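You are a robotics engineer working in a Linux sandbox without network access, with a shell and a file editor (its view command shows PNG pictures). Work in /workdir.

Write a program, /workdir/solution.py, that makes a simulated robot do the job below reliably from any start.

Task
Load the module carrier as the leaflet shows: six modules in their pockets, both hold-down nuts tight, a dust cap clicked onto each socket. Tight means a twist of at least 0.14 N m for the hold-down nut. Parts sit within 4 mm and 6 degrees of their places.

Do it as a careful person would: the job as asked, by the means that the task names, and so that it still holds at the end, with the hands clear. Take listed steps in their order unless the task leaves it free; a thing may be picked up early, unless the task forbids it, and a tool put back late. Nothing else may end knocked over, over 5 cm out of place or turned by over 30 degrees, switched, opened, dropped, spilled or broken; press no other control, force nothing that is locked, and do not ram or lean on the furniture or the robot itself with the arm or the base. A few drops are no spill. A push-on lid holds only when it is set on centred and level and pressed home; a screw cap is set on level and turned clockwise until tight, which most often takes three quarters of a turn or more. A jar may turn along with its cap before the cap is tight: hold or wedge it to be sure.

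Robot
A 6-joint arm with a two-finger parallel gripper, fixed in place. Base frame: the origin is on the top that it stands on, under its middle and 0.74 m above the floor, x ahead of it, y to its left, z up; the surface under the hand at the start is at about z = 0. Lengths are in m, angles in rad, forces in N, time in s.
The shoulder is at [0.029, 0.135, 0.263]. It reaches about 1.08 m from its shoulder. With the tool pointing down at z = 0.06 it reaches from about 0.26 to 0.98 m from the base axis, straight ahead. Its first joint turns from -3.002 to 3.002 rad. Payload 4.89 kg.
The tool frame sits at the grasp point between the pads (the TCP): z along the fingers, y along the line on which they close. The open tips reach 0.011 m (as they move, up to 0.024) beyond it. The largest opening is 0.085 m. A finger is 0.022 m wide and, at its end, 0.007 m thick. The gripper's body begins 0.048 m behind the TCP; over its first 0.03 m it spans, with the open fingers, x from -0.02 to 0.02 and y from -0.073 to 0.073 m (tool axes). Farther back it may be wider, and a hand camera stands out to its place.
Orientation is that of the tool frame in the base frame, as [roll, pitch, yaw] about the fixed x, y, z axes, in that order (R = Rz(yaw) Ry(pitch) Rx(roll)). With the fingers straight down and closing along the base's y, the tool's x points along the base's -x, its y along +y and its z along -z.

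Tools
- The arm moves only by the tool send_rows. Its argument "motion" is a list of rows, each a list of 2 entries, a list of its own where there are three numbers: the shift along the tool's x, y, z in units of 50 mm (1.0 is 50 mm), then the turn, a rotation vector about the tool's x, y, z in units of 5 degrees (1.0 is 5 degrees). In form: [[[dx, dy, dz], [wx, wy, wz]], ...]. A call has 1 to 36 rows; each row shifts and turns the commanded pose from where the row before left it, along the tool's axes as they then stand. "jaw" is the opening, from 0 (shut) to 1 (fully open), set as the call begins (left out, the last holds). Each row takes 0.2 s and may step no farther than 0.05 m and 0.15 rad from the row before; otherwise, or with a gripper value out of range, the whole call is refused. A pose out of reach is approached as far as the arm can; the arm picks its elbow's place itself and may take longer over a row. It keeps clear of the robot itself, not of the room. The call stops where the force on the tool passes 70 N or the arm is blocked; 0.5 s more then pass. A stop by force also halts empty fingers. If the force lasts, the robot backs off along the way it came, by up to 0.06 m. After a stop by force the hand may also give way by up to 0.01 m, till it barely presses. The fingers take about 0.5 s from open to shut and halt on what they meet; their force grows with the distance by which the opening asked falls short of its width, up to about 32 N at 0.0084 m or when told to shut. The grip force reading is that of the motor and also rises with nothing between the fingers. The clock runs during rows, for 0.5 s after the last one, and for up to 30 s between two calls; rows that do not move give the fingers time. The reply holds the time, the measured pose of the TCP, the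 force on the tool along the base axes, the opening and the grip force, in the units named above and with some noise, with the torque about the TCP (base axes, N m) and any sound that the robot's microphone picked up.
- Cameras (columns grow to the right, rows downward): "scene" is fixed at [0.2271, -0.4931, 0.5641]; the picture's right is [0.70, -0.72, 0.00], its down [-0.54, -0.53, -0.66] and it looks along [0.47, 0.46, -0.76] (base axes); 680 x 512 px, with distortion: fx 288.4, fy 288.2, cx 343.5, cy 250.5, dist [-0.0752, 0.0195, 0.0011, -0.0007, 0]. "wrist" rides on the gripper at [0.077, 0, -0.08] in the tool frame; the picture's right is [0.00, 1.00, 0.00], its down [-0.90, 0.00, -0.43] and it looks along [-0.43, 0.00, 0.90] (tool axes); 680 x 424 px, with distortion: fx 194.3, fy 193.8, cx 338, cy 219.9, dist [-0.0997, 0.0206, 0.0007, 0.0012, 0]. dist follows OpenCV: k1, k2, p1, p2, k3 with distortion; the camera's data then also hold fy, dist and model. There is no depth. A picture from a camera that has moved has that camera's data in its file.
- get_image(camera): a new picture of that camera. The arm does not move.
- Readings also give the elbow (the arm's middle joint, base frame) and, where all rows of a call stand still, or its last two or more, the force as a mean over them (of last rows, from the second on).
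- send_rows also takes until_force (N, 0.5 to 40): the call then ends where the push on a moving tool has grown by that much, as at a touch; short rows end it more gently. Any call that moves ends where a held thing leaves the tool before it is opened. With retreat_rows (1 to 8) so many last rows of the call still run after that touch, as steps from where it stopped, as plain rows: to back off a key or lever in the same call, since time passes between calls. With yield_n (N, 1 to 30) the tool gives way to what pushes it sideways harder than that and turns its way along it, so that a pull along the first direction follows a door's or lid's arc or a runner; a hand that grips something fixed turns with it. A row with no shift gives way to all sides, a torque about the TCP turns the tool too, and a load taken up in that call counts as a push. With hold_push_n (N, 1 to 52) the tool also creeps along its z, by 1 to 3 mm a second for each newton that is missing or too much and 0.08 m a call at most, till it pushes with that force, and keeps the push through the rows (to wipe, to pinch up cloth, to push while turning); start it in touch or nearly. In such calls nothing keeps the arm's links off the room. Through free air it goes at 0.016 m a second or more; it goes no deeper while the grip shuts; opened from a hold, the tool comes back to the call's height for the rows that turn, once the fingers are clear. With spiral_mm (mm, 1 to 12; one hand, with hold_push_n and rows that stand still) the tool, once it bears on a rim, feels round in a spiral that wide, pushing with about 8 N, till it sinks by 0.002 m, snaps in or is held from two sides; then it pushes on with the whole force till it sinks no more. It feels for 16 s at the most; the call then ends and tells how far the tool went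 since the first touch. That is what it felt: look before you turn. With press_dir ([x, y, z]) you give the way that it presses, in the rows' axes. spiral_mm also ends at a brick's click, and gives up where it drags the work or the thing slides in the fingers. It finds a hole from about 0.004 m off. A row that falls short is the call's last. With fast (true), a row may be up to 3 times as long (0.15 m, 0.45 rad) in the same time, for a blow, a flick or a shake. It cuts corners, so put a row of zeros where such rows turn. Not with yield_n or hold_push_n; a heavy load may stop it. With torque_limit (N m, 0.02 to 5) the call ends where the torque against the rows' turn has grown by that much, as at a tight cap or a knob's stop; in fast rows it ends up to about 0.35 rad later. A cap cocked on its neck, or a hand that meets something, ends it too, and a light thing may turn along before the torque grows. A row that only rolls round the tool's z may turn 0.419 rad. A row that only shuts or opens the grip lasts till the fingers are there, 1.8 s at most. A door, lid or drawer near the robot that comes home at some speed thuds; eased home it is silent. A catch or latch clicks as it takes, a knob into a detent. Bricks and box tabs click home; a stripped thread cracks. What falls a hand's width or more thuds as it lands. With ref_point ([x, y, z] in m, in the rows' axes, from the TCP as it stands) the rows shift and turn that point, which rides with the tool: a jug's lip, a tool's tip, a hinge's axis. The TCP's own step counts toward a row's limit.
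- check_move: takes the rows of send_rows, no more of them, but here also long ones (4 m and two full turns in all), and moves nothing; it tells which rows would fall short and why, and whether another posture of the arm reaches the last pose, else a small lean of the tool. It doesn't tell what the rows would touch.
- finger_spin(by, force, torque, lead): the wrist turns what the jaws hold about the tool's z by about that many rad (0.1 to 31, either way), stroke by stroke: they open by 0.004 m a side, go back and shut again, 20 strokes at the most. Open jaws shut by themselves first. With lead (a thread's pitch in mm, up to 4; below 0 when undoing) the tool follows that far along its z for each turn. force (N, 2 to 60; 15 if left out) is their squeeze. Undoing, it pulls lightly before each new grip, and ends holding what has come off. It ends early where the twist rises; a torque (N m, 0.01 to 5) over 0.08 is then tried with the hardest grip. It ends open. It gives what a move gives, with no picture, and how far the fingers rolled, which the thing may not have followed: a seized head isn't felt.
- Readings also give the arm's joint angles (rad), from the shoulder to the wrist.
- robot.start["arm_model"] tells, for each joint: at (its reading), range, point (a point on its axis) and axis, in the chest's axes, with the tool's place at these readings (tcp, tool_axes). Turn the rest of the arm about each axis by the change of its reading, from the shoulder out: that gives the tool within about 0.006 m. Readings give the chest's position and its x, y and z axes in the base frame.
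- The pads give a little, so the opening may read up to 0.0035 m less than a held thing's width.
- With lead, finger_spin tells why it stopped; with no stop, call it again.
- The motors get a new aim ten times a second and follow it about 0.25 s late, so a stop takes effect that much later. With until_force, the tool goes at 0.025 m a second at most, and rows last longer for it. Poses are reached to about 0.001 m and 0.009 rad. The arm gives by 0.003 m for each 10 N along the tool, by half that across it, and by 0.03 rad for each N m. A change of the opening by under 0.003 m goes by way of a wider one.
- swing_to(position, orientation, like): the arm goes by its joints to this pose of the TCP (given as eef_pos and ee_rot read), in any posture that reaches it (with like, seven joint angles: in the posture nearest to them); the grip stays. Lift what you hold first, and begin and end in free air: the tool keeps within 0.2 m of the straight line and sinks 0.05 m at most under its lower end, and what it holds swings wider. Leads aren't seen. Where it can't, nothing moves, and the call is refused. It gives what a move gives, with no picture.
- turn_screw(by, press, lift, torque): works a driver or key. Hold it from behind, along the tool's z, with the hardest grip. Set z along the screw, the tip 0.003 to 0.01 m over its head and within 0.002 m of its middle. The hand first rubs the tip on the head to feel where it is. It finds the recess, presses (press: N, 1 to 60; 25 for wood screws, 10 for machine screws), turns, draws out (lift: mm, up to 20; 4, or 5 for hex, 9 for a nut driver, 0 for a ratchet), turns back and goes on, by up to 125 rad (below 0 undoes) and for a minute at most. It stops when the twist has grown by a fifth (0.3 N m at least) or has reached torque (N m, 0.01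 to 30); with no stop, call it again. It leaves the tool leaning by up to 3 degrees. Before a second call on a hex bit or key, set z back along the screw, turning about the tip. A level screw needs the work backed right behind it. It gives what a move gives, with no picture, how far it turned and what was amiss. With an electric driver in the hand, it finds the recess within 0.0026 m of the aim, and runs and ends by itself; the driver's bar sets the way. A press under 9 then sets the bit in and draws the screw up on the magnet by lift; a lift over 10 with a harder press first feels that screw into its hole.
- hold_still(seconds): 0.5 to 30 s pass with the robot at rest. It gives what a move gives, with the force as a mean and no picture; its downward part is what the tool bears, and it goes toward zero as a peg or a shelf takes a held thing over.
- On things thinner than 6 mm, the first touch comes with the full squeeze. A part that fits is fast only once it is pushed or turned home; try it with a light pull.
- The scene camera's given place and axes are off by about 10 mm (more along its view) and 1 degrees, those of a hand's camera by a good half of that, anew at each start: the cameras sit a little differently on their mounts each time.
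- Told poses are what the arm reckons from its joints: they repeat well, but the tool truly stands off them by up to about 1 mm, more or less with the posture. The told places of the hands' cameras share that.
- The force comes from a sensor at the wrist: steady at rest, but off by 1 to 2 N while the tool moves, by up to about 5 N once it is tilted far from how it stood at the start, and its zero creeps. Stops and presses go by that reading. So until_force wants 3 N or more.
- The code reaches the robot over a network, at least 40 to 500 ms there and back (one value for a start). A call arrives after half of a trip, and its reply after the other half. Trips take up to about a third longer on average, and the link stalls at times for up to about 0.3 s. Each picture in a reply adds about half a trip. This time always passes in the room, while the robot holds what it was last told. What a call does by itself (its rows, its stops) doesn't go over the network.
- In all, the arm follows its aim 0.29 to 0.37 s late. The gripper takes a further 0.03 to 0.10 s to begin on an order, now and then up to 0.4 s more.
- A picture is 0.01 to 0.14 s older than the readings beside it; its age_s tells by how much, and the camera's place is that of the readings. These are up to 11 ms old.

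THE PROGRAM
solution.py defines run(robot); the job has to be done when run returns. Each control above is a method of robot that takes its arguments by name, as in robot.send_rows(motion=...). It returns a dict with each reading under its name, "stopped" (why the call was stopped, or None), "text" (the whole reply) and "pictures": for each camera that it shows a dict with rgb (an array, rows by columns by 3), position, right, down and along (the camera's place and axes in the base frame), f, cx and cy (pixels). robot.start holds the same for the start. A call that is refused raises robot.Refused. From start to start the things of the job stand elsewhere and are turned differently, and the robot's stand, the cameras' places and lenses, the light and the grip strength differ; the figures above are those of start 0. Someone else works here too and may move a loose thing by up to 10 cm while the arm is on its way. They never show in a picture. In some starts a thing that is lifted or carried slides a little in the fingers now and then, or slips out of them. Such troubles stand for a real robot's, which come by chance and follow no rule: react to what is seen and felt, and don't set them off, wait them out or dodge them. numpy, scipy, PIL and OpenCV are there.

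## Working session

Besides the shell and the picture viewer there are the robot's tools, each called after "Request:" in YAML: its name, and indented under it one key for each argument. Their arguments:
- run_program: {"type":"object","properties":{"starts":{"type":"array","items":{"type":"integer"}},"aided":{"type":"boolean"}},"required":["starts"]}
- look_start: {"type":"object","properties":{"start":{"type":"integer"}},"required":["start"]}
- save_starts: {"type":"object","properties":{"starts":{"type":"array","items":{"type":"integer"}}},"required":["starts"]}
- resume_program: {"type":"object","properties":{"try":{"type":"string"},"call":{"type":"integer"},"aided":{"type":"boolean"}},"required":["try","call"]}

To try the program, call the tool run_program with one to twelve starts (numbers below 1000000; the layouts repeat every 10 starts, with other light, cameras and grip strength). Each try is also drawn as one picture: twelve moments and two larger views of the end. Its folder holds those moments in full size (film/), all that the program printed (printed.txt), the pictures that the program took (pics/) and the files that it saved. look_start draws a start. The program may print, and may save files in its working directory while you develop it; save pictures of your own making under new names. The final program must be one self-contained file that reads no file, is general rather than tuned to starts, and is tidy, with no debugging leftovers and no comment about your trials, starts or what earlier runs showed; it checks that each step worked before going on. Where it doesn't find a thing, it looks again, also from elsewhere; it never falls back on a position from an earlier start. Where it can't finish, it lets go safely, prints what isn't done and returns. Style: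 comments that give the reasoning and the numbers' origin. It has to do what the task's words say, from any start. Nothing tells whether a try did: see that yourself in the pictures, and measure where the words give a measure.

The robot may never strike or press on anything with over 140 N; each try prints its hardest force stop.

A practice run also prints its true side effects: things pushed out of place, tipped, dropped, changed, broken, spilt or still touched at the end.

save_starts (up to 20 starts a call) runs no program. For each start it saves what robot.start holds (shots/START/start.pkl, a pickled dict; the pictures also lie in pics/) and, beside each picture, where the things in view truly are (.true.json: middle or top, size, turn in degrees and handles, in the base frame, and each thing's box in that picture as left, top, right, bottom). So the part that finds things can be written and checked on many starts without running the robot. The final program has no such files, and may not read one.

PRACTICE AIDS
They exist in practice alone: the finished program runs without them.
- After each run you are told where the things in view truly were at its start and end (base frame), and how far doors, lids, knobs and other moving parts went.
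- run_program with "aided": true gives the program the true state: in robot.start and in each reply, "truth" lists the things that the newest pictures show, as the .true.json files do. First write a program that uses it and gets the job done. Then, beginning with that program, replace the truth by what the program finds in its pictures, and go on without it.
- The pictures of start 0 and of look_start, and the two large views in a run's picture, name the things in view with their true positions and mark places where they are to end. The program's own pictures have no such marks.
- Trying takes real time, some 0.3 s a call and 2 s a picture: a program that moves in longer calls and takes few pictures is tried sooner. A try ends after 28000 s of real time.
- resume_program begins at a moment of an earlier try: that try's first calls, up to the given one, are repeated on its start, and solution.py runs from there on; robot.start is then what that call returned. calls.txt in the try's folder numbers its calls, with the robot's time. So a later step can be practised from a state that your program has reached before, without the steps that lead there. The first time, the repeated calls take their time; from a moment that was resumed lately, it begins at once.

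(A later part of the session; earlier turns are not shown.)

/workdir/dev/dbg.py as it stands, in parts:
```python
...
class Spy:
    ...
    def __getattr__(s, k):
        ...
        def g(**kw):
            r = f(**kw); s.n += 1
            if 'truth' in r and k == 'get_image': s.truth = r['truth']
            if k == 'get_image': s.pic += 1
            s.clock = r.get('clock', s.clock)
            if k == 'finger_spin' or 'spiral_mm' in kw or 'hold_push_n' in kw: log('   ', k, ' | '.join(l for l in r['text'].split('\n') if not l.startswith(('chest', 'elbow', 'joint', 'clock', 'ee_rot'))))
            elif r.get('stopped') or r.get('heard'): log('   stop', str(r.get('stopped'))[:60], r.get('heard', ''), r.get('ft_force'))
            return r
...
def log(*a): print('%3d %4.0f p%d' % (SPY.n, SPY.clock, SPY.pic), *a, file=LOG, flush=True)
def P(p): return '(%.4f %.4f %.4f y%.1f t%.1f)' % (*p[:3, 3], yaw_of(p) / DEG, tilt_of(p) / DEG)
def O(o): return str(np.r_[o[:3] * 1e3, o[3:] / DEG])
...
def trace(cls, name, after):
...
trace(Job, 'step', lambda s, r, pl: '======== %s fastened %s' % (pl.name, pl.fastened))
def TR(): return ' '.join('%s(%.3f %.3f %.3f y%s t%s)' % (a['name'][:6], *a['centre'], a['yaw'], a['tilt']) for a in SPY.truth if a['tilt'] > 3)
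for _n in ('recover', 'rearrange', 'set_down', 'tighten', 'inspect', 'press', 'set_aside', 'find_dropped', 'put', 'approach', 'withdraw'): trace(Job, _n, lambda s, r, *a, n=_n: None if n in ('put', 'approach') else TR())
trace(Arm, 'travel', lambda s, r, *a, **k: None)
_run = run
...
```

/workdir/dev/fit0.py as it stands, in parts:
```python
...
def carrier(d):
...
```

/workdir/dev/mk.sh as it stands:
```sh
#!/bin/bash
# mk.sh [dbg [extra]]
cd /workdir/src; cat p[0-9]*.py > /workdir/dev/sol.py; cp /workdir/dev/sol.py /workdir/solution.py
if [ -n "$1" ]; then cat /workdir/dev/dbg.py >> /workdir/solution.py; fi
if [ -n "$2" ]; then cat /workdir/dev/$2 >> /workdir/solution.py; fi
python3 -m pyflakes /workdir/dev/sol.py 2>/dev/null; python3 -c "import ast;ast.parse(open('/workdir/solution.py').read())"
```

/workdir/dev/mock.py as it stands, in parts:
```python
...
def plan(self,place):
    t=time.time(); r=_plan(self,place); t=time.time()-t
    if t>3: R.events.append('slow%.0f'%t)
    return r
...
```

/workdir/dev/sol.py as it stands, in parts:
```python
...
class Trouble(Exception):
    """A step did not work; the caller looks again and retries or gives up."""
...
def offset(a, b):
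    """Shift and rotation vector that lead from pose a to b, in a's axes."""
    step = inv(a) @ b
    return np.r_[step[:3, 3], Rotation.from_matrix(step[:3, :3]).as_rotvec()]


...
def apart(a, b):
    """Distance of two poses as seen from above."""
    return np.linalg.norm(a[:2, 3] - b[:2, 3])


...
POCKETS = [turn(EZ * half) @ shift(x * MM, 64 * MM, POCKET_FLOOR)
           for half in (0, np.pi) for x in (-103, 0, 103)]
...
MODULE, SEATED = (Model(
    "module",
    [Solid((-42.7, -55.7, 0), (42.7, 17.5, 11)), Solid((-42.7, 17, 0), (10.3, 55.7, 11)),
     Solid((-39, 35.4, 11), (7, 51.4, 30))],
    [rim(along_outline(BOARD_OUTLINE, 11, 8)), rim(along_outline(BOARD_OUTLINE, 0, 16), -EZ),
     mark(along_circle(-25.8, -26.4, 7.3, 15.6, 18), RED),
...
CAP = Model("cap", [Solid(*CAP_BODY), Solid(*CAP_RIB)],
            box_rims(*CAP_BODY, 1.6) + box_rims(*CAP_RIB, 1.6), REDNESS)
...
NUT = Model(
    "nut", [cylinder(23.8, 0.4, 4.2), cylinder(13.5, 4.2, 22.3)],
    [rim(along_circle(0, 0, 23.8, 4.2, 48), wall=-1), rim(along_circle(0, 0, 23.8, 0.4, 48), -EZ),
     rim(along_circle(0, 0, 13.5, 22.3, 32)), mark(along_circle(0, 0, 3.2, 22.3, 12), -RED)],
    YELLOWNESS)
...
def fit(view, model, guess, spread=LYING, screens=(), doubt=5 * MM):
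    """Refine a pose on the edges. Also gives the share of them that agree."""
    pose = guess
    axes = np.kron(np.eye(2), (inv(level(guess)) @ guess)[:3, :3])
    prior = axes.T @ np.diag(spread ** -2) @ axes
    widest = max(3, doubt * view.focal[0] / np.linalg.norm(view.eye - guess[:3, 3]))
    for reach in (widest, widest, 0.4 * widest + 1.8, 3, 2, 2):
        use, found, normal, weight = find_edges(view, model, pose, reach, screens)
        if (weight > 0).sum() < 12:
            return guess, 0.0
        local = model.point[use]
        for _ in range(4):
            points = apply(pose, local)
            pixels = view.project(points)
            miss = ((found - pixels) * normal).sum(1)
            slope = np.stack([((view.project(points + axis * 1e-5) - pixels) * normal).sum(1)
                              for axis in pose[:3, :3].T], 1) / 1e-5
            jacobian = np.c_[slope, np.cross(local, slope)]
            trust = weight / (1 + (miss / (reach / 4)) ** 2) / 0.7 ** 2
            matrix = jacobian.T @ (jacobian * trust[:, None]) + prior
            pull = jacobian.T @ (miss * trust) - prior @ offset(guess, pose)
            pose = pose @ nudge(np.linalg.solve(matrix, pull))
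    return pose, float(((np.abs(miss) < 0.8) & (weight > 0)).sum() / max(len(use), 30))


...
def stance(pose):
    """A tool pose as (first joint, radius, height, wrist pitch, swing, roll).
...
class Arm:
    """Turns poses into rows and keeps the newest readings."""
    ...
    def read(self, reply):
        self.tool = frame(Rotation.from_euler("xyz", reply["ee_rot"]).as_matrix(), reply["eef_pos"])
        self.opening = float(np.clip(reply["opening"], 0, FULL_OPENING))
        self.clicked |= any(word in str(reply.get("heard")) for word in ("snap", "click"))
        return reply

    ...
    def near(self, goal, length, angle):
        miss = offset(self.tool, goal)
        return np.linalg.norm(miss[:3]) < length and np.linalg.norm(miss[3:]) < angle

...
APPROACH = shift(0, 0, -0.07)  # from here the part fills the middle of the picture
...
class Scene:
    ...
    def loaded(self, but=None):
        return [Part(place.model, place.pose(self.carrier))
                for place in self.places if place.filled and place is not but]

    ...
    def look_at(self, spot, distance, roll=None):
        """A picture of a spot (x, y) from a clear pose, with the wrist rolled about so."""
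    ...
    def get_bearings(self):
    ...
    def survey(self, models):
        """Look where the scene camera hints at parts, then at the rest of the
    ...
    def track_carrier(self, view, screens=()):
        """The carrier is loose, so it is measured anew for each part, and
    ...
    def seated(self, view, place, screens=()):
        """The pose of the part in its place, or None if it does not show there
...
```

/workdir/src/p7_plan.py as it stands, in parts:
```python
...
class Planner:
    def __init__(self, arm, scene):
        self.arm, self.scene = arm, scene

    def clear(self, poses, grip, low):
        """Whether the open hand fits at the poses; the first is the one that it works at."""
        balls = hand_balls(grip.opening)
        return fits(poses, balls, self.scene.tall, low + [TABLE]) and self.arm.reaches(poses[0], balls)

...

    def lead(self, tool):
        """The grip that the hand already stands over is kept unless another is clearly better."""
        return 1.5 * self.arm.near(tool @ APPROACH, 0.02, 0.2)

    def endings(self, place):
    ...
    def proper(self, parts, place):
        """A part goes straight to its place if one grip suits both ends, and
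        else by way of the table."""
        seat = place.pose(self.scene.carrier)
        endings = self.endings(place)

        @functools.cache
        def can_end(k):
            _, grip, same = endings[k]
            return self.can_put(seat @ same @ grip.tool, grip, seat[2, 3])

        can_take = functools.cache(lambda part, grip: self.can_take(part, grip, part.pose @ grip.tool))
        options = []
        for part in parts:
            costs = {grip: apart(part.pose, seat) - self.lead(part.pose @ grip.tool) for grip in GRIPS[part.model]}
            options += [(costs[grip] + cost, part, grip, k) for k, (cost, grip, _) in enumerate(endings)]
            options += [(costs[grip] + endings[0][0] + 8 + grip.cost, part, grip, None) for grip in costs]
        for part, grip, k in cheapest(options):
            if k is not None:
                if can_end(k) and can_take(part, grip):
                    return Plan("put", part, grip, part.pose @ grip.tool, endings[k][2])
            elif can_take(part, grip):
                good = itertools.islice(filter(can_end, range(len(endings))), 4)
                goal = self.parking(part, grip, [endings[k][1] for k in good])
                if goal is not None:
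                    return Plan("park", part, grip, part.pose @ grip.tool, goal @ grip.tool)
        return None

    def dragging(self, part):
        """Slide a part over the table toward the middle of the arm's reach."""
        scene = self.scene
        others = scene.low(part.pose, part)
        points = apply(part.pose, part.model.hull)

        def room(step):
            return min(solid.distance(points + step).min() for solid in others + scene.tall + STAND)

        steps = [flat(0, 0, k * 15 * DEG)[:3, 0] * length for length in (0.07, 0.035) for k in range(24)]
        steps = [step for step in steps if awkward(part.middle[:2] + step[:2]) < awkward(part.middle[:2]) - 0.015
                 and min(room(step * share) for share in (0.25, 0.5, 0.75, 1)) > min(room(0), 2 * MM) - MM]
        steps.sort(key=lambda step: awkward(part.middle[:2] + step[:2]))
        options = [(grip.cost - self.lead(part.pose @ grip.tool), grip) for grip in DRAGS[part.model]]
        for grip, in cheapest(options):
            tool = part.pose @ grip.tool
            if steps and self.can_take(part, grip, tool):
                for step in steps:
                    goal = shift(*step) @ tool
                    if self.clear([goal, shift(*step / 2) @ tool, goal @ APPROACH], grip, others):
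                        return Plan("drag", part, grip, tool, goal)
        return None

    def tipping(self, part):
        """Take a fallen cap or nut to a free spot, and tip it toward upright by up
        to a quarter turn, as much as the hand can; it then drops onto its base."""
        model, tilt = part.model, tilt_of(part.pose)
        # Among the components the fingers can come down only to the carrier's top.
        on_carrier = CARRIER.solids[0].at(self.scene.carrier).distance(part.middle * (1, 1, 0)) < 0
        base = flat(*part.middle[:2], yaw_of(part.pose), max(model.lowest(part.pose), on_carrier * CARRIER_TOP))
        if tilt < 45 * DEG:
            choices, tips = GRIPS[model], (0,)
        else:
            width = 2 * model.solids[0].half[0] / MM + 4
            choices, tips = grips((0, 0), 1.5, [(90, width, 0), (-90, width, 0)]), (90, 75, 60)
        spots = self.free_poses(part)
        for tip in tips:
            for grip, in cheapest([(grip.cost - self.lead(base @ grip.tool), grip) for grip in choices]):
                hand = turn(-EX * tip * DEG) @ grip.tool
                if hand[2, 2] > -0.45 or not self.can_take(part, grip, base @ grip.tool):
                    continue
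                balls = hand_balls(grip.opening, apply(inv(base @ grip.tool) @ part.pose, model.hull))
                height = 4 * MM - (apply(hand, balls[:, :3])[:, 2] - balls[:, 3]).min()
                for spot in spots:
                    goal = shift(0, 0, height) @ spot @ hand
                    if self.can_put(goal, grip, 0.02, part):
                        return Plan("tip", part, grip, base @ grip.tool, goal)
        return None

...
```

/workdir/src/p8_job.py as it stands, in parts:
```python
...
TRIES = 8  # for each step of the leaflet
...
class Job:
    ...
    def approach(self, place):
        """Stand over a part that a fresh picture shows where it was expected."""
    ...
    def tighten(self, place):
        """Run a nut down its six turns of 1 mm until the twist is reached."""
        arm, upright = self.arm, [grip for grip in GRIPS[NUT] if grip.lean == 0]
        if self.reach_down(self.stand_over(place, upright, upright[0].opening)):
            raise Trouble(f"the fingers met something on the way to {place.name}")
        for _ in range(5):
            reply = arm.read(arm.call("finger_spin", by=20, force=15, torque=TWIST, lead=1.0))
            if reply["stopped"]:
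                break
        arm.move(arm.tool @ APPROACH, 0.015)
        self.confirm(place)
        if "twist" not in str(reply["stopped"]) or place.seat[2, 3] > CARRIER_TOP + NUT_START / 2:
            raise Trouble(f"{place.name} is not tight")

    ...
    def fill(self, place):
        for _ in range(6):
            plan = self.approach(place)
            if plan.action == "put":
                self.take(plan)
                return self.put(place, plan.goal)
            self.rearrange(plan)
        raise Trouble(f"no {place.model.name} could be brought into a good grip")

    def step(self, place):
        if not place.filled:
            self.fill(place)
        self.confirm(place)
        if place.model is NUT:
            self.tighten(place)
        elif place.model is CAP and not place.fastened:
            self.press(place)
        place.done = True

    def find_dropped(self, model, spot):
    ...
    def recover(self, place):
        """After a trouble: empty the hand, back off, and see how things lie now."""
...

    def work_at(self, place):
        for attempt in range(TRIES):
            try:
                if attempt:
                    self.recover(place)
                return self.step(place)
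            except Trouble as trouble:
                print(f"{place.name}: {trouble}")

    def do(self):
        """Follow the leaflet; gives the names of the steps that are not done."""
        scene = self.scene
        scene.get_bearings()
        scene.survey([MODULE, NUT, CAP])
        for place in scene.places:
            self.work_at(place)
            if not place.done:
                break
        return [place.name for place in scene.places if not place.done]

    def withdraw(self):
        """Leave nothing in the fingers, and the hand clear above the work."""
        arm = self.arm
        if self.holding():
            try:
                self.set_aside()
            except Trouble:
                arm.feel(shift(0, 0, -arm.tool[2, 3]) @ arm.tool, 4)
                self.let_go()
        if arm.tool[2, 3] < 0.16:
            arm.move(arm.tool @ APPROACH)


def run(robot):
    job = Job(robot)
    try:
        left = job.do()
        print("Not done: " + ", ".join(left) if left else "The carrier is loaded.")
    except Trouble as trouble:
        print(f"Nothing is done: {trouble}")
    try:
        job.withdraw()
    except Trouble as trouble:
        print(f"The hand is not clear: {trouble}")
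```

View /workdir/runs/010_start7/film.png

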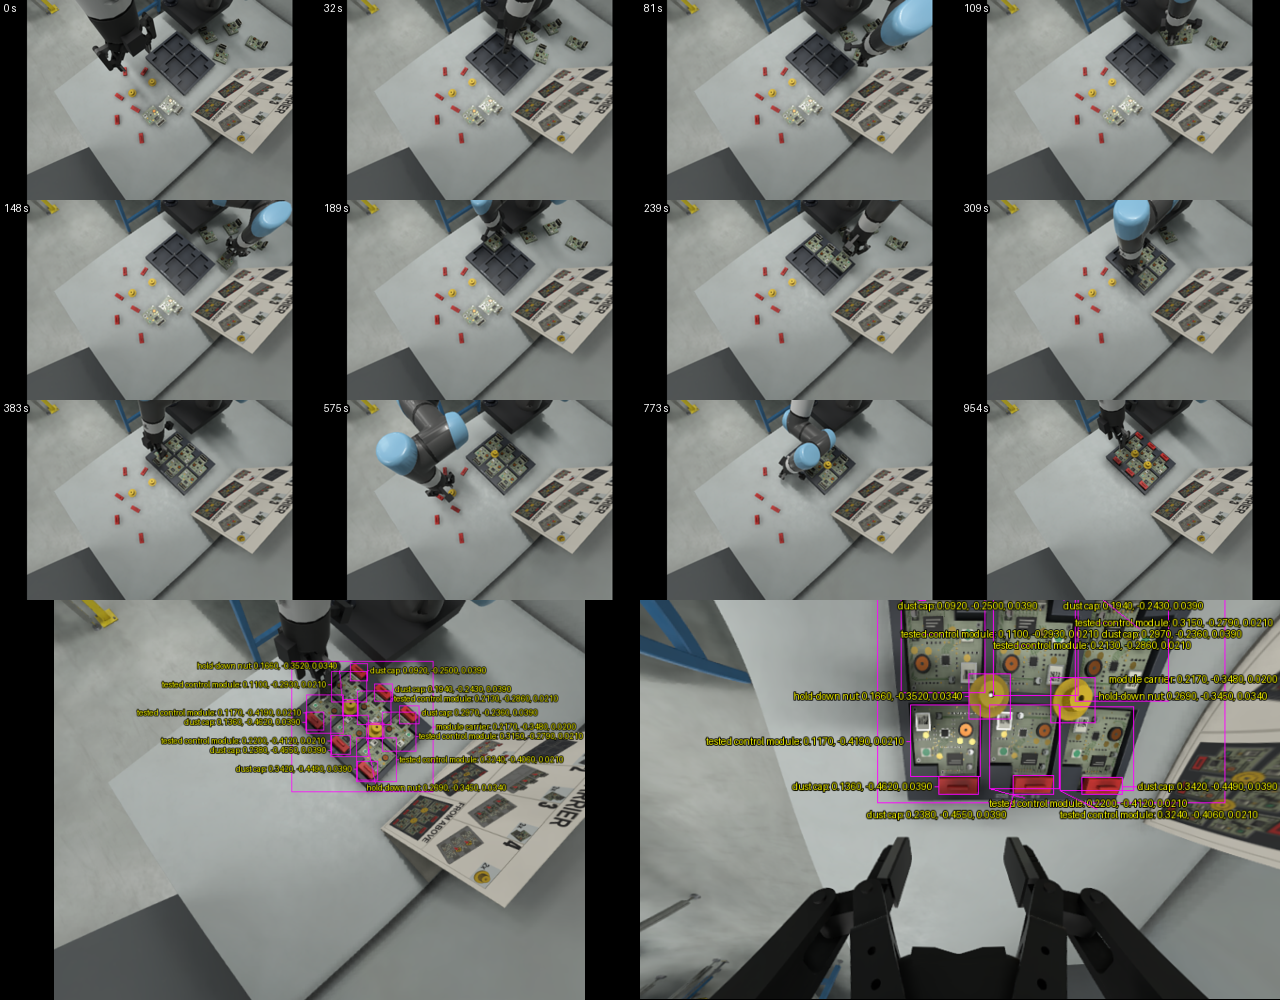

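```bash
cd /workdir/runs; awk '$1>=20 && $1<=75' 010_start7/log.txt | cut -c1-190; sed -n 30,62p 010_start7/calls.txt | cut -c1-200
```

```text
 20   70 p11 notice ccccccmmmmmmnn [2.2s]
 20   70 p11 survey m(0.371 -0.688) m(0.389 -0.578) n(0.185 -0.692) n(0.210 -0.564) c(0.269 -0.734) c(0.152 -0.762) c(0.047 -0.643) c(0.126 -0.554) c(0.249 -0.849) m(0.444 0.127) m(0.347 -0.
 24   70 p11 plan put module (0.3474 -0.1110 0.0000 y24.0 t0.0) w46 lean-30 h90  err [-0.6  2.   0. ] yaw -1.0 truetilt 0 
 27   84 p12 notice ccccccmmmmmmnn 
 29   84 p12 plan put module (0.3477 -0.1123 0.0000 y25.0 t0.0) w46 lean-22 h90  err [-0.3  0.7 -0. ] yaw -0.0 truetilt 0 
 34   95 p13 take held-nominal [-0.1 -0.4  0.8 -0.1  0.1 -0.1] 0.68 op 0.0460 
 39  114 p14 check_hold ['0.68', '0.75'] held-nominal [-0.1 -0.4  0.8 -0.1  0.1 -0.1] err [-0.3  0.2  0.5] yaw -0.5 truetilt 0 
 39  114 p14 track_carrier (0.2173 -0.3526 0.0001 y3.4 t0.1) 1.00 
 40  116 p14 !! put a move ended early (None)
 48  148 p14    stop stopped in row 8: the force on the tool changed by as much a  [-0.1, 0.3, 0.3]
 50  152 p14 set_down  [14.0s]
 50  152 p14 set_aside  [14.0s]
 52  154 p15 notice ccccccmmmmmmnn [1.6s]
 52  154 p15 find_dropped  [1.6s]
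 52  154 p15 recover  [15.7s]
 56  154 p15 plan put module (0.3963 -0.1132 0.0000 y3.6 t0.0) w46 lean-30 h90  err [-0.7 -0.2  0. ] yaw -0.4 truetilt 0 
 58  158 p16 notice ccccccmmmmmmnn [1.6s]
 62  158 p16 plan put module (0.3962 -0.1130 0.0000 y3.7 t0.0) w46 lean-30 h90  err [-0.8 -0.  -0. ] yaw -0.3 truetilt 0 
 67  169 p17 take held-nominal [ 0.4  0.2  0.3  0.1 -0.4  0.2] 0.63 op 0.0460 
 71  184 p18 check_hold ['0.69', '0.68'] held-nominal [ 0.4  0.2  0.3  0.1 -0.4  0.2] err [0.  0.3 0.5] yaw -0.8 truetilt 0 
 71  184 p18 track_carrier (0.2172 -0.3526 0.0004 y3.4 t0.1) 1.00 
 73  187 p19 check_hold ['0.69', '0.73'] held-nominal [ 0.4  0.2  0.3  0.1 -0.4  0.2] err [-0.9  0.1 -0.4] yaw -0.3 truetilt 0 
 73  187 p19 track_carrier (0.2171 -0.3524 0.0003 y3.4 t0.1) 1.00 
 75  191 p19    stop stopped in row 6: the force on the tool changed by as much a  [0.7, 0.8, 1.5]
 75  191 p19 lower short 0.0 xy [ 0.4 -0.6  0.  -0.1 -0.2 -0.2] 
30 87.7 s send_rows
31 90.7 s send_rows
32 92.5 s send_rows
33 92.6 s get_image
34 95.0 s send_rows
35 97.7 s check_move
36 101.0 s check_move
37 108.9 s send_rows
38 114.3 s send_rows
39 114.4 s get_image
40 115.6 s send_rows
41 117.0 s send_rows
42 121.4 s check_move
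43 126.3 s check_move
44 131.2 s check_move
45 139.2 s send_rows
46 144.4 s send_rows
47 145.9 s send_rows
48 148.3 s send_rows
49 149.5 s send_rows
50 151.6 s send_rows
51 153.8 s send_rows
52 154.0 s get_image
53 155.8 s check_move
54 155.9 s check_move
55 156.0 s check_move
56 156.1 s check_move
57 158.4 s send_rows
58 158.5 s get_image
59 160.2 s check_move
60 160.3 s check_move
61 160.4 s check_move
62 160.5 s check_move
```

```bash
cd /workdir/runs; awk '$1>=55 && $1<=72 || $1>=136 && $1<=160' 010_start9/log.txt | cut -c1-190; for k in 6 7 9 3; do grep -E "finger_spin" 010_start$k/log.txt | sed -E 's/ft_force.*wrist_torque/ /; s/finger_force[^|]*//' | cut -c1-220; done; grep -h "lower" 010_*/log.txt | awk '{printf "%s ", $6}'
```

```text
 55  141 p22 notice ccccccmmmmnn 
 55  141 p22 plan put module (0.2908 -0.6925 0.0000 y-1.4 t0.0) w46 lean0 h90  err [-0.2  0.5  0. ] yaw 0.6 truetilt 0 
 60  152 p23    stop stopped in row 7: the held thing left the tool; the commande  [-0.6, -0.3, -0.1]
 60  152 p23 !! take a move ended early (stopped in row 7: the held thing left the tool; the commanded pose is now the measured one)
 64  156 p24 notice ccccccmmmmnn [2.3s]
 64  156 p24 find_dropped  [2.3s]
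 64  156 p24 recover  [2.4s]
 64  156 p24 plan put module (0.2948 -0.6596 0.0000 y-0.2 t0.0) w46 lean0 h90  err [-0.2  0.4  0. ] yaw 0.8 truetilt 0 
 66  161 p25 notice ccccccmmmmnn 
 66  161 p25 plan put module (0.2951 -0.6594 0.0000 y-0.2 t0.0) w46 lean0 h90  err [ 0.1  0.6 -0. ] yaw 0.8 truetilt 0 
 71  172 p26 take held-nominal [ 0.1 -0.3 -0.5 -0.3  0.   0.3] 0.83 op 0.0459 
136  298 p41 notice ccccccmnn 
136  298 p41 find_dropped  
136  298 p41 rearrange  [1.6s]
137  298 p41 plan put module (0.4045 0.0592 0.0000 y5.7 t0.0) w46 lean0 h90  err [-0.5  0.2  0. ] yaw 0.7 truetilt 0 
139  305 p42 notice ccccccmnn 
140  305 p42 plan put module (0.4052 0.0594 0.0000 y6.0 t0.0) w46 lean0 h90  err [0.2 0.4 0. ] yaw 1.0 truetilt 0 
145  317 p43    stop stopped in row 7: the held thing left the tool; the commande  [-0.2, -0.2, 0.5]
145  317 p43 !! take a move ended early (stopped in row 7: the held thing left the tool; the commanded pose is now the measured one)
149  321 p44 notice ccccccmnn 
149  321 p44 find_dropped  
149  321 p44 recover  
150  321 p44 plan put module (0.4038 0.0701 0.0000 y12.1 t0.0) w46 lean0 h90  err [-0.2  1.1  0. ] yaw 1.1 truetilt 0 
152  325 p45 notice ccccccmnn 
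153  325 p45 plan put module (0.4037 0.0702 0.0000 y12.1 t0.0) w46 lean0 h90  err [-0.3  1.2 -0. ] yaw 1.1 truetilt 0 
158  336 p46 take held-nominal [-0.   0.1 -0.2  0.1  0.1  0.2] 0.87 op 0.0459 
183  497 p62     finger_spin eef_pos: [0.7117, 0.2496, 0.0568] |  : [-0.06, 0.01, -0.02] | opening: 0.04 | | fingers rolled: 18.85 | strokes: 7
184  558 p62     finger_spin eef_pos: [0.712, 0.25, 0.0546] |  : [-0.04, -0.04, -0.01] | opening: 0.0391 | | fingers rolled: 15.708 | strokes: 6
185  584 p62     finger_spin eef_pos: [0.7116, 0.2504, 0.055] |  : [-0.07, -0.1, 0.0] | opening: 0.0383 | | fingers rolled: 2.531 | strokes: 3 | stopped: the twist at the wrist rose to the torque asked for
208  693 p69     finger_spin eef_pos: [0.6355, 0.1794, 0.0572] |  : [-0.11, -0.1, -0.02] | opening: 0.0409 | | fingers rolled: 19.024 | strokes: 7
209  770 p69     finger_spin eef_pos: [0.635, 0.1803, 0.0547] |  : [-0.09, -0.07, -0.04] | opening: 0.0409 | | fingers rolled: 17.959 | strokes: 8 | stopped: the twist at the wrist rose to the torque asked for
218  481 p53     finger_spin eef_pos: [0.167, -0.3543, 0.0562] |  : [0.04, 0.0, 0.0] | opening: 0.038 | | fingers rolled: 19.024 | strokes: 7
219  544 p53     finger_spin eef_pos: [0.1669, -0.3535, 0.0546] |  : [0.07, -0.08, -0.02] | opening: 0.038 | | fingers rolled: 15.708 | strokes: 6
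220  569 p53     finger_spin eef_pos: [0.1671, -0.3531, 0.0541] |  : [0.01, -0.05, -0.01] | opening: 0.038 | | fingers rolled: 2.409 | strokes: 3 | stopped: the twist at the wrist rose to the torque asked for
243  672 p60     finger_spin eef_pos: [0.2693, -0.3462, 0.0575] |  : [-0.02, -0.11, -0.01] | opening: 0.0405 | | fingers rolled: 18.675 | strokes: 7
244  733 p60     finger_spin eef_pos: [0.2689, -0.3452, 0.0544] |  : [0.06, -0.08, -0.01] | opening: 0.04 | | fingers rolled: 15.708 | strokes: 6
245  759 p60     finger_spin eef_pos: [0.2686, -0.3453, 0.0536] |  : [0.05, 0.03, -0.01] | opening: 0.038 | | fingers rolled: 2.426 | strokes: 3 | stopped: the twist at the wrist rose to the torque asked for
192  467 p55     finger_spin eef_pos: [0.3038, -0.288, 0.0577] |  : [-0.01, -0.07, 0.02] | opening: 0.0381 | | fingers rolled: 18.675 | strokes: 7
193  530 p55     finger_spin eef_pos: [0.3031, -0.2872, 0.0542] |  : [-0.04, -0.05, 0.0] | opening: 0.0381 | | fingers rolled: 15.708 | strokes: 6
194  562 p55     finger_spin eef_pos: [0.3027, -0.2869, 0.053] |  : [-0.06, -0.02, 0.03] | opening: 0.0381 | | fingers rolled: 3.159 | strokes: 4 | stopped: the twist at the wrist rose to the torque asked for
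217  666 p62     finger_spin eef_pos: [0.3076, -0.389, 0.0556] |  : [-0.05, -0.05, 0.01] | opening: 0.0405 | | fingers rolled: 18.675 | strokes: 7
218  726 p62     finger_spin eef_pos: [0.3069, -0.3884, 0.0525] |  : [-0.05, 0.03, 0.02] | opening: 0.0396 | | fingers rolled: 15.708 | strokes: 6
219  752 p62     finger_spin eef_pos: [0.3068, -0.3883, 0.052] |  : [-0.02, -0.03, 0.01] | opening: 0.0393 | | fingers rolled: 2.251 | strokes: 3 | stopped: the twist at the wrist rose to the torque asked for
166  396 p50     finger_spin eef_pos: [0.3467, -0.2435, 0.0556] |  : [-0.08, 0.05, 0.02] | opening: 0.0407 | | fingers rolled: 18.85 | strokes: 7
167  458 p50     finger_spin eef_pos: [0.3464, -0.2428, 0.0529] |  : [-0.07, -0.06, 0.0] | opening: 0.0407 | | fingers rolled: 15.708 | strokes: 6
168  482 p50     finger_spin eef_pos: [0.3461, -0.2424, 0.052] |  : [-0.06, 0.04, 0.0] | opening: 0.0403 | | fingers rolled: 2.234 | strokes: 3 | stopped: the twist at the wrist rose to the torque asked for
195  580 p57     finger_spin eef_pos: [0.3498, -0.3451, 0.0555] |  : [0.0, 0.04, 0.0] | opening: 0.0403 | | fingers rolled: 19.024 | strokes: 7
196  641 p57     finger_spin eef_pos: [0.3495, -0.3447, 0.0519] |  : [-0.1, 0.03, 0.0] | opening: 0.04 | | fingers rolled: 15.708 | strokes: 6
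197  667 p57     finger_spin eef_pos: [0.3494, -0.3444, 0.0514] |  : [0.03, -0.08, 0.0] | opening: 0.0382 | | fingers rolled: 2.339 | strokes: 3 | stopped: the twist at the wrist rose to the torque asked for
-0.7 -0.7 0.0 -0.2 -0.9 -1.0 0.0 -0.2 -0.1 0.3 0.4 0.6 0.6 6.5 -0.3 -0.9 -0.8 -0.1 -0.6 -0.2 -0.3 0.1 0.6 0.9 0.6 0.1 -0.2 0.5 0.0 -1.5 -1.0 -0.2 -0.9 -0.7 -0.7 -0.1 7.5 -0.4 -0.0 -0.5 -0.3 -0.5 -1.0 -0.5 -1.0 -0.4 -0.8 -0.7 0.0 -2.2 -0.5 0.0 -0.3 -0.5 -0.3 -0.1 
```

```bash
cd /workdir; python3 - <<'E'
s=open('src/p7_plan.py').read()
s=s.replace('''        self.arm, self.scene = arm, scene

''','''        self.arm, self.scene = arm, scene
        self.tried = collections.Counter()  # how often each grip was used for the present place

''')
s=s.replace('''    def lead(self, tool):
        """The grip that the hand already stands over is kept unless another is clearly better."""
        return 1.5 * self.arm.near(tool @ APPROACH, 0.02, 0.2)
''','''    def bias(self, grip, pose):
        """A grip that did not get the step done gives way to others, and the one
        that the hand already stands over is kept unless another is clearly better."""
        return 2 * self.tried[grip] - 1.5 * self.arm.near(pose @ grip.tool @ APPROACH, 0.02, 0.2)
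''')
s=s.replace("apart(part.pose, seat) - self.lead(part.pose @ grip.tool)","apart(part.pose, seat) + self.bias(grip, part.pose)")
s=s.replace("grip.cost - self.lead(part.pose @ grip.tool)","grip.cost + self.bias(grip, part.pose)")
s=s.replace("grip.cost - self.lead(base @ grip.tool)","grip.cost + self.bias(grip, base)")
open('src/p7_plan.py','w').write(s)
s=open('src/p8_job.py').read()
s=s.replace('''            plan = self.approach(place)
''','''            plan = self.approach(place)
            self.planner.tried[plan.grip] += 1
''')
s=s.replace("        for _ in range(5):\n            reply = arm.read","        for _ in range(4):\n            reply = arm.read")
a=s.index("    def work_at("); b=s.index("    def withdraw(")
s=s[:a]+'''    def work_at(self, place):
        self.planner.tried.clear()
        for attempt in range(TRIES):
            try:
                if attempt:
                    self.recover(place)
                return self.step(place)
            except Trouble as trouble:
                print(f"{place.name}: {trouble}")
        raise Trouble(f"{place.name} was given up")

    def review(self):
        """Look over the whole carrier; a step whose part does not show is taken up again."""
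        scene = self.scene
        view = scene.look_at(scene.carrier[:2, 3], 0.14)
        scene.track_carrier(view)
        for place in scene.places:
            place.done = place.done and scene.seated(view, place) is not None

    def do(self):
        """Follow the leaflet, with a review before the nuts lock the modules in and one at the end."""
        scene = self.scene
        scene.get_bearings()
        scene.survey([MODULE, NUT, CAP])
        for places in (scene.places[:len(POCKETS)], scene.places):
            for place in places:
                if not place.done:
                    self.work_at(place)
            self.review()
            for place in places:
                if not place.done:
                    self.work_at(place)

'''+s[b:]
a=s.index("def run(robot)")
s=s[:a]+'''def run(robot):
    job = Job(robot)
    try:
        job.do()
        print("The carrier is loaded.")
    except Trouble as trouble:
        left = [place.name for place in job.scene.places if not place.done]
        print(f"Stopped, as {trouble}. Not done: {', '.join(left) if job.scene.places else 'everything'}.")
    try:
        job.withdraw()
    except Trouble as trouble:
        print(f"The hand is not clear: {trouble}")
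'''
s=s.replace('''        place.done = True
''','''        place.done, self.scene.drops = True, []
''')
open('src/p8_job.py','w').write(s)
s=open('dev/dbg.py').read()
s=s.replace("trace(Arm, 'travel'",'''_follow = Arm.follow
def follow(s, poses, opening=None):
    try: return _follow(s, poses, opening)
    except Trouble: log('   miss', O(offset(poses[-1], s.tool)), 'goal', P(poses[-1]), np.round(stance(poses[-1]), 2).tolist(), 'rows', len(poses), SPY.last['text'].replace('\\n', ' | ')[:600]); raise
Arm.follow = follow
trace(Arm, 'travel\'''')
s=s.replace("r = f(**kw); s.n += 1","r = f(**kw); s.n += 1; s.last = r").replace("'inspect'","'review'")
s=s.replace("if a['tilt'] > 3)","if a['tilt'] > 3 and a['name'] != 'leaflet')")
open('dev/dbg.py','w').write(s)
E
dev/mk.sh; cd dev; (timeout 550 python3 mock.py 0.03 0.002 10 11 12 13 14 20 21 22 23 24 > /tmp/a.txt 2>&1 &  timeout 550 python3 mock.py 0.03 0.002 15 16 17 18 19 25 26 27 28 29 > /tmp/b.txt 2>&1; wait); cat /tmp/a.txt /tmp/b.txt | grep -v "held thing\|(left)" | uniq -c| cut -c1-300 | tail -80
```

```text
      1 The carrier is loaded.
      1 ## 0 10 14 clock 868 pics 100 cpu 10 put:m-30 move cap drop cap put:c-8
      1 The carrier is loaded.
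      1 ## 1 11 14 clock 787 pics 90 cpu 10 move cap put:m-15 put:m22
      1 The carrier is loaded.
      1 ## 2 12 14 clock 827 pics 93 cpu 12 move module put:m15 put:m30 drop nut put:c15
      1 The carrier is loaded.
      1 ## 3 13 14 clock 936 pics 117 cpu 21 move module drop module put:m-8 put:m8 put:m22 park:m22 drop cap put:c-8
      1 The carrier is loaded.
      1 ## 4 14 14 clock 863 pics 104 cpu 13 move module put:m8 put:m-8 put:n15 move cap put:c-8
      1 The carrier is loaded.
      1 ## 0 20 14 clock 828 pics 95 cpu 8 put:m-30 drop nut move nut move cap
      1 cap 5: the cap slipped out of the fingers
      1 The carrier is loaded.
      1 ## 1 21 14 clock 835 pics 99 cpu 11 drop module put:m8 put:m-15 put:m22 drop cap HIT module 756 HIT module 757 HIT module 758
      1 The carrier is loaded.
      1 ## 2 22 14 clock 811 pics 90 cpu 11 put:m15 put:m30 put:c15
      1 The carrier is loaded.
      1 ## 3 23 14 clock 905 pics 110 cpu 14 move cap move module park:m22 put:m-8 put:c-8
      1 The carrier is loaded.
      1 ## 4 24 14 clock 842 pics 96 cpu 11 put:m8 put:m-8 put:m22 put:n15 move cap drop cap put:c-8
      1 The carrier is loaded.
      1 ## 5 15 14 clock 881 pics 109 cpu 10 move module put:m8 put:m-15 put:m-22 put:c8 put:c-8 put:c-15
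      1 cap 4: the cap slipped out of the fingers
      1 The carrier is loaded.
      1 ## 6 16 14 clock 897 pics 111 cpu 21 move module put:m-8 park:m38 drag:m30 put:m-30 put:n15 drop cap HIT module 799 HIT module 800 HIT module 801 put:c8
      1 The carrier is loaded.
      1 ## 7 17 14 clock 916 pics 105 cpu 12 move module put:m-8 put:m8 park:m60 move cap drop nut put:c-8 drop cap
      1 The carrier is loaded.
      1 ## 8 18 14 clock 843 pics 98 cpu 14 move module move cap put:m15 put:n8 drop cap
      1 The carrier is loaded.
      1 ## 9 19 14 clock 907 pics 108 cpu 45 put:m15 move nut park:m60 put:n8 put:c8
      1 The carrier is loaded.
      1 ## 5 25 14 clock 887 pics 110 cpu 13 move cap put:m8 put:m-15 put:m-22 put:c8 put:c-15 put:c-22
      1 The carrier is loaded.
      1 ## 6 26 14 clock 884 pics 110 cpu 24 drop module put:m-8 move cap park:m38 drag:m30 put:m-30 put:n15 put:c8
      1 The carrier is loaded.
      1 ## 7 27 14 clock 869 pics 94 cpu 15 move module put:m-8 put:m30 park:m60 put:c-8
      1 The carrier is loaded.
      1 ## 8 28 14 clock 824 pics 93 cpu 13 put:m22 put:n8 drop cap
      1 The carrier is loaded.
      1 ## 9 29 14 clock 940 pics 114 cpu 46 move nut put:m15 drop module put:m8 park:m60 put:m-8 put:c8
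```

```bash
cd /workdir; dev/mk.sh dbg
```

```text
(no output)
```

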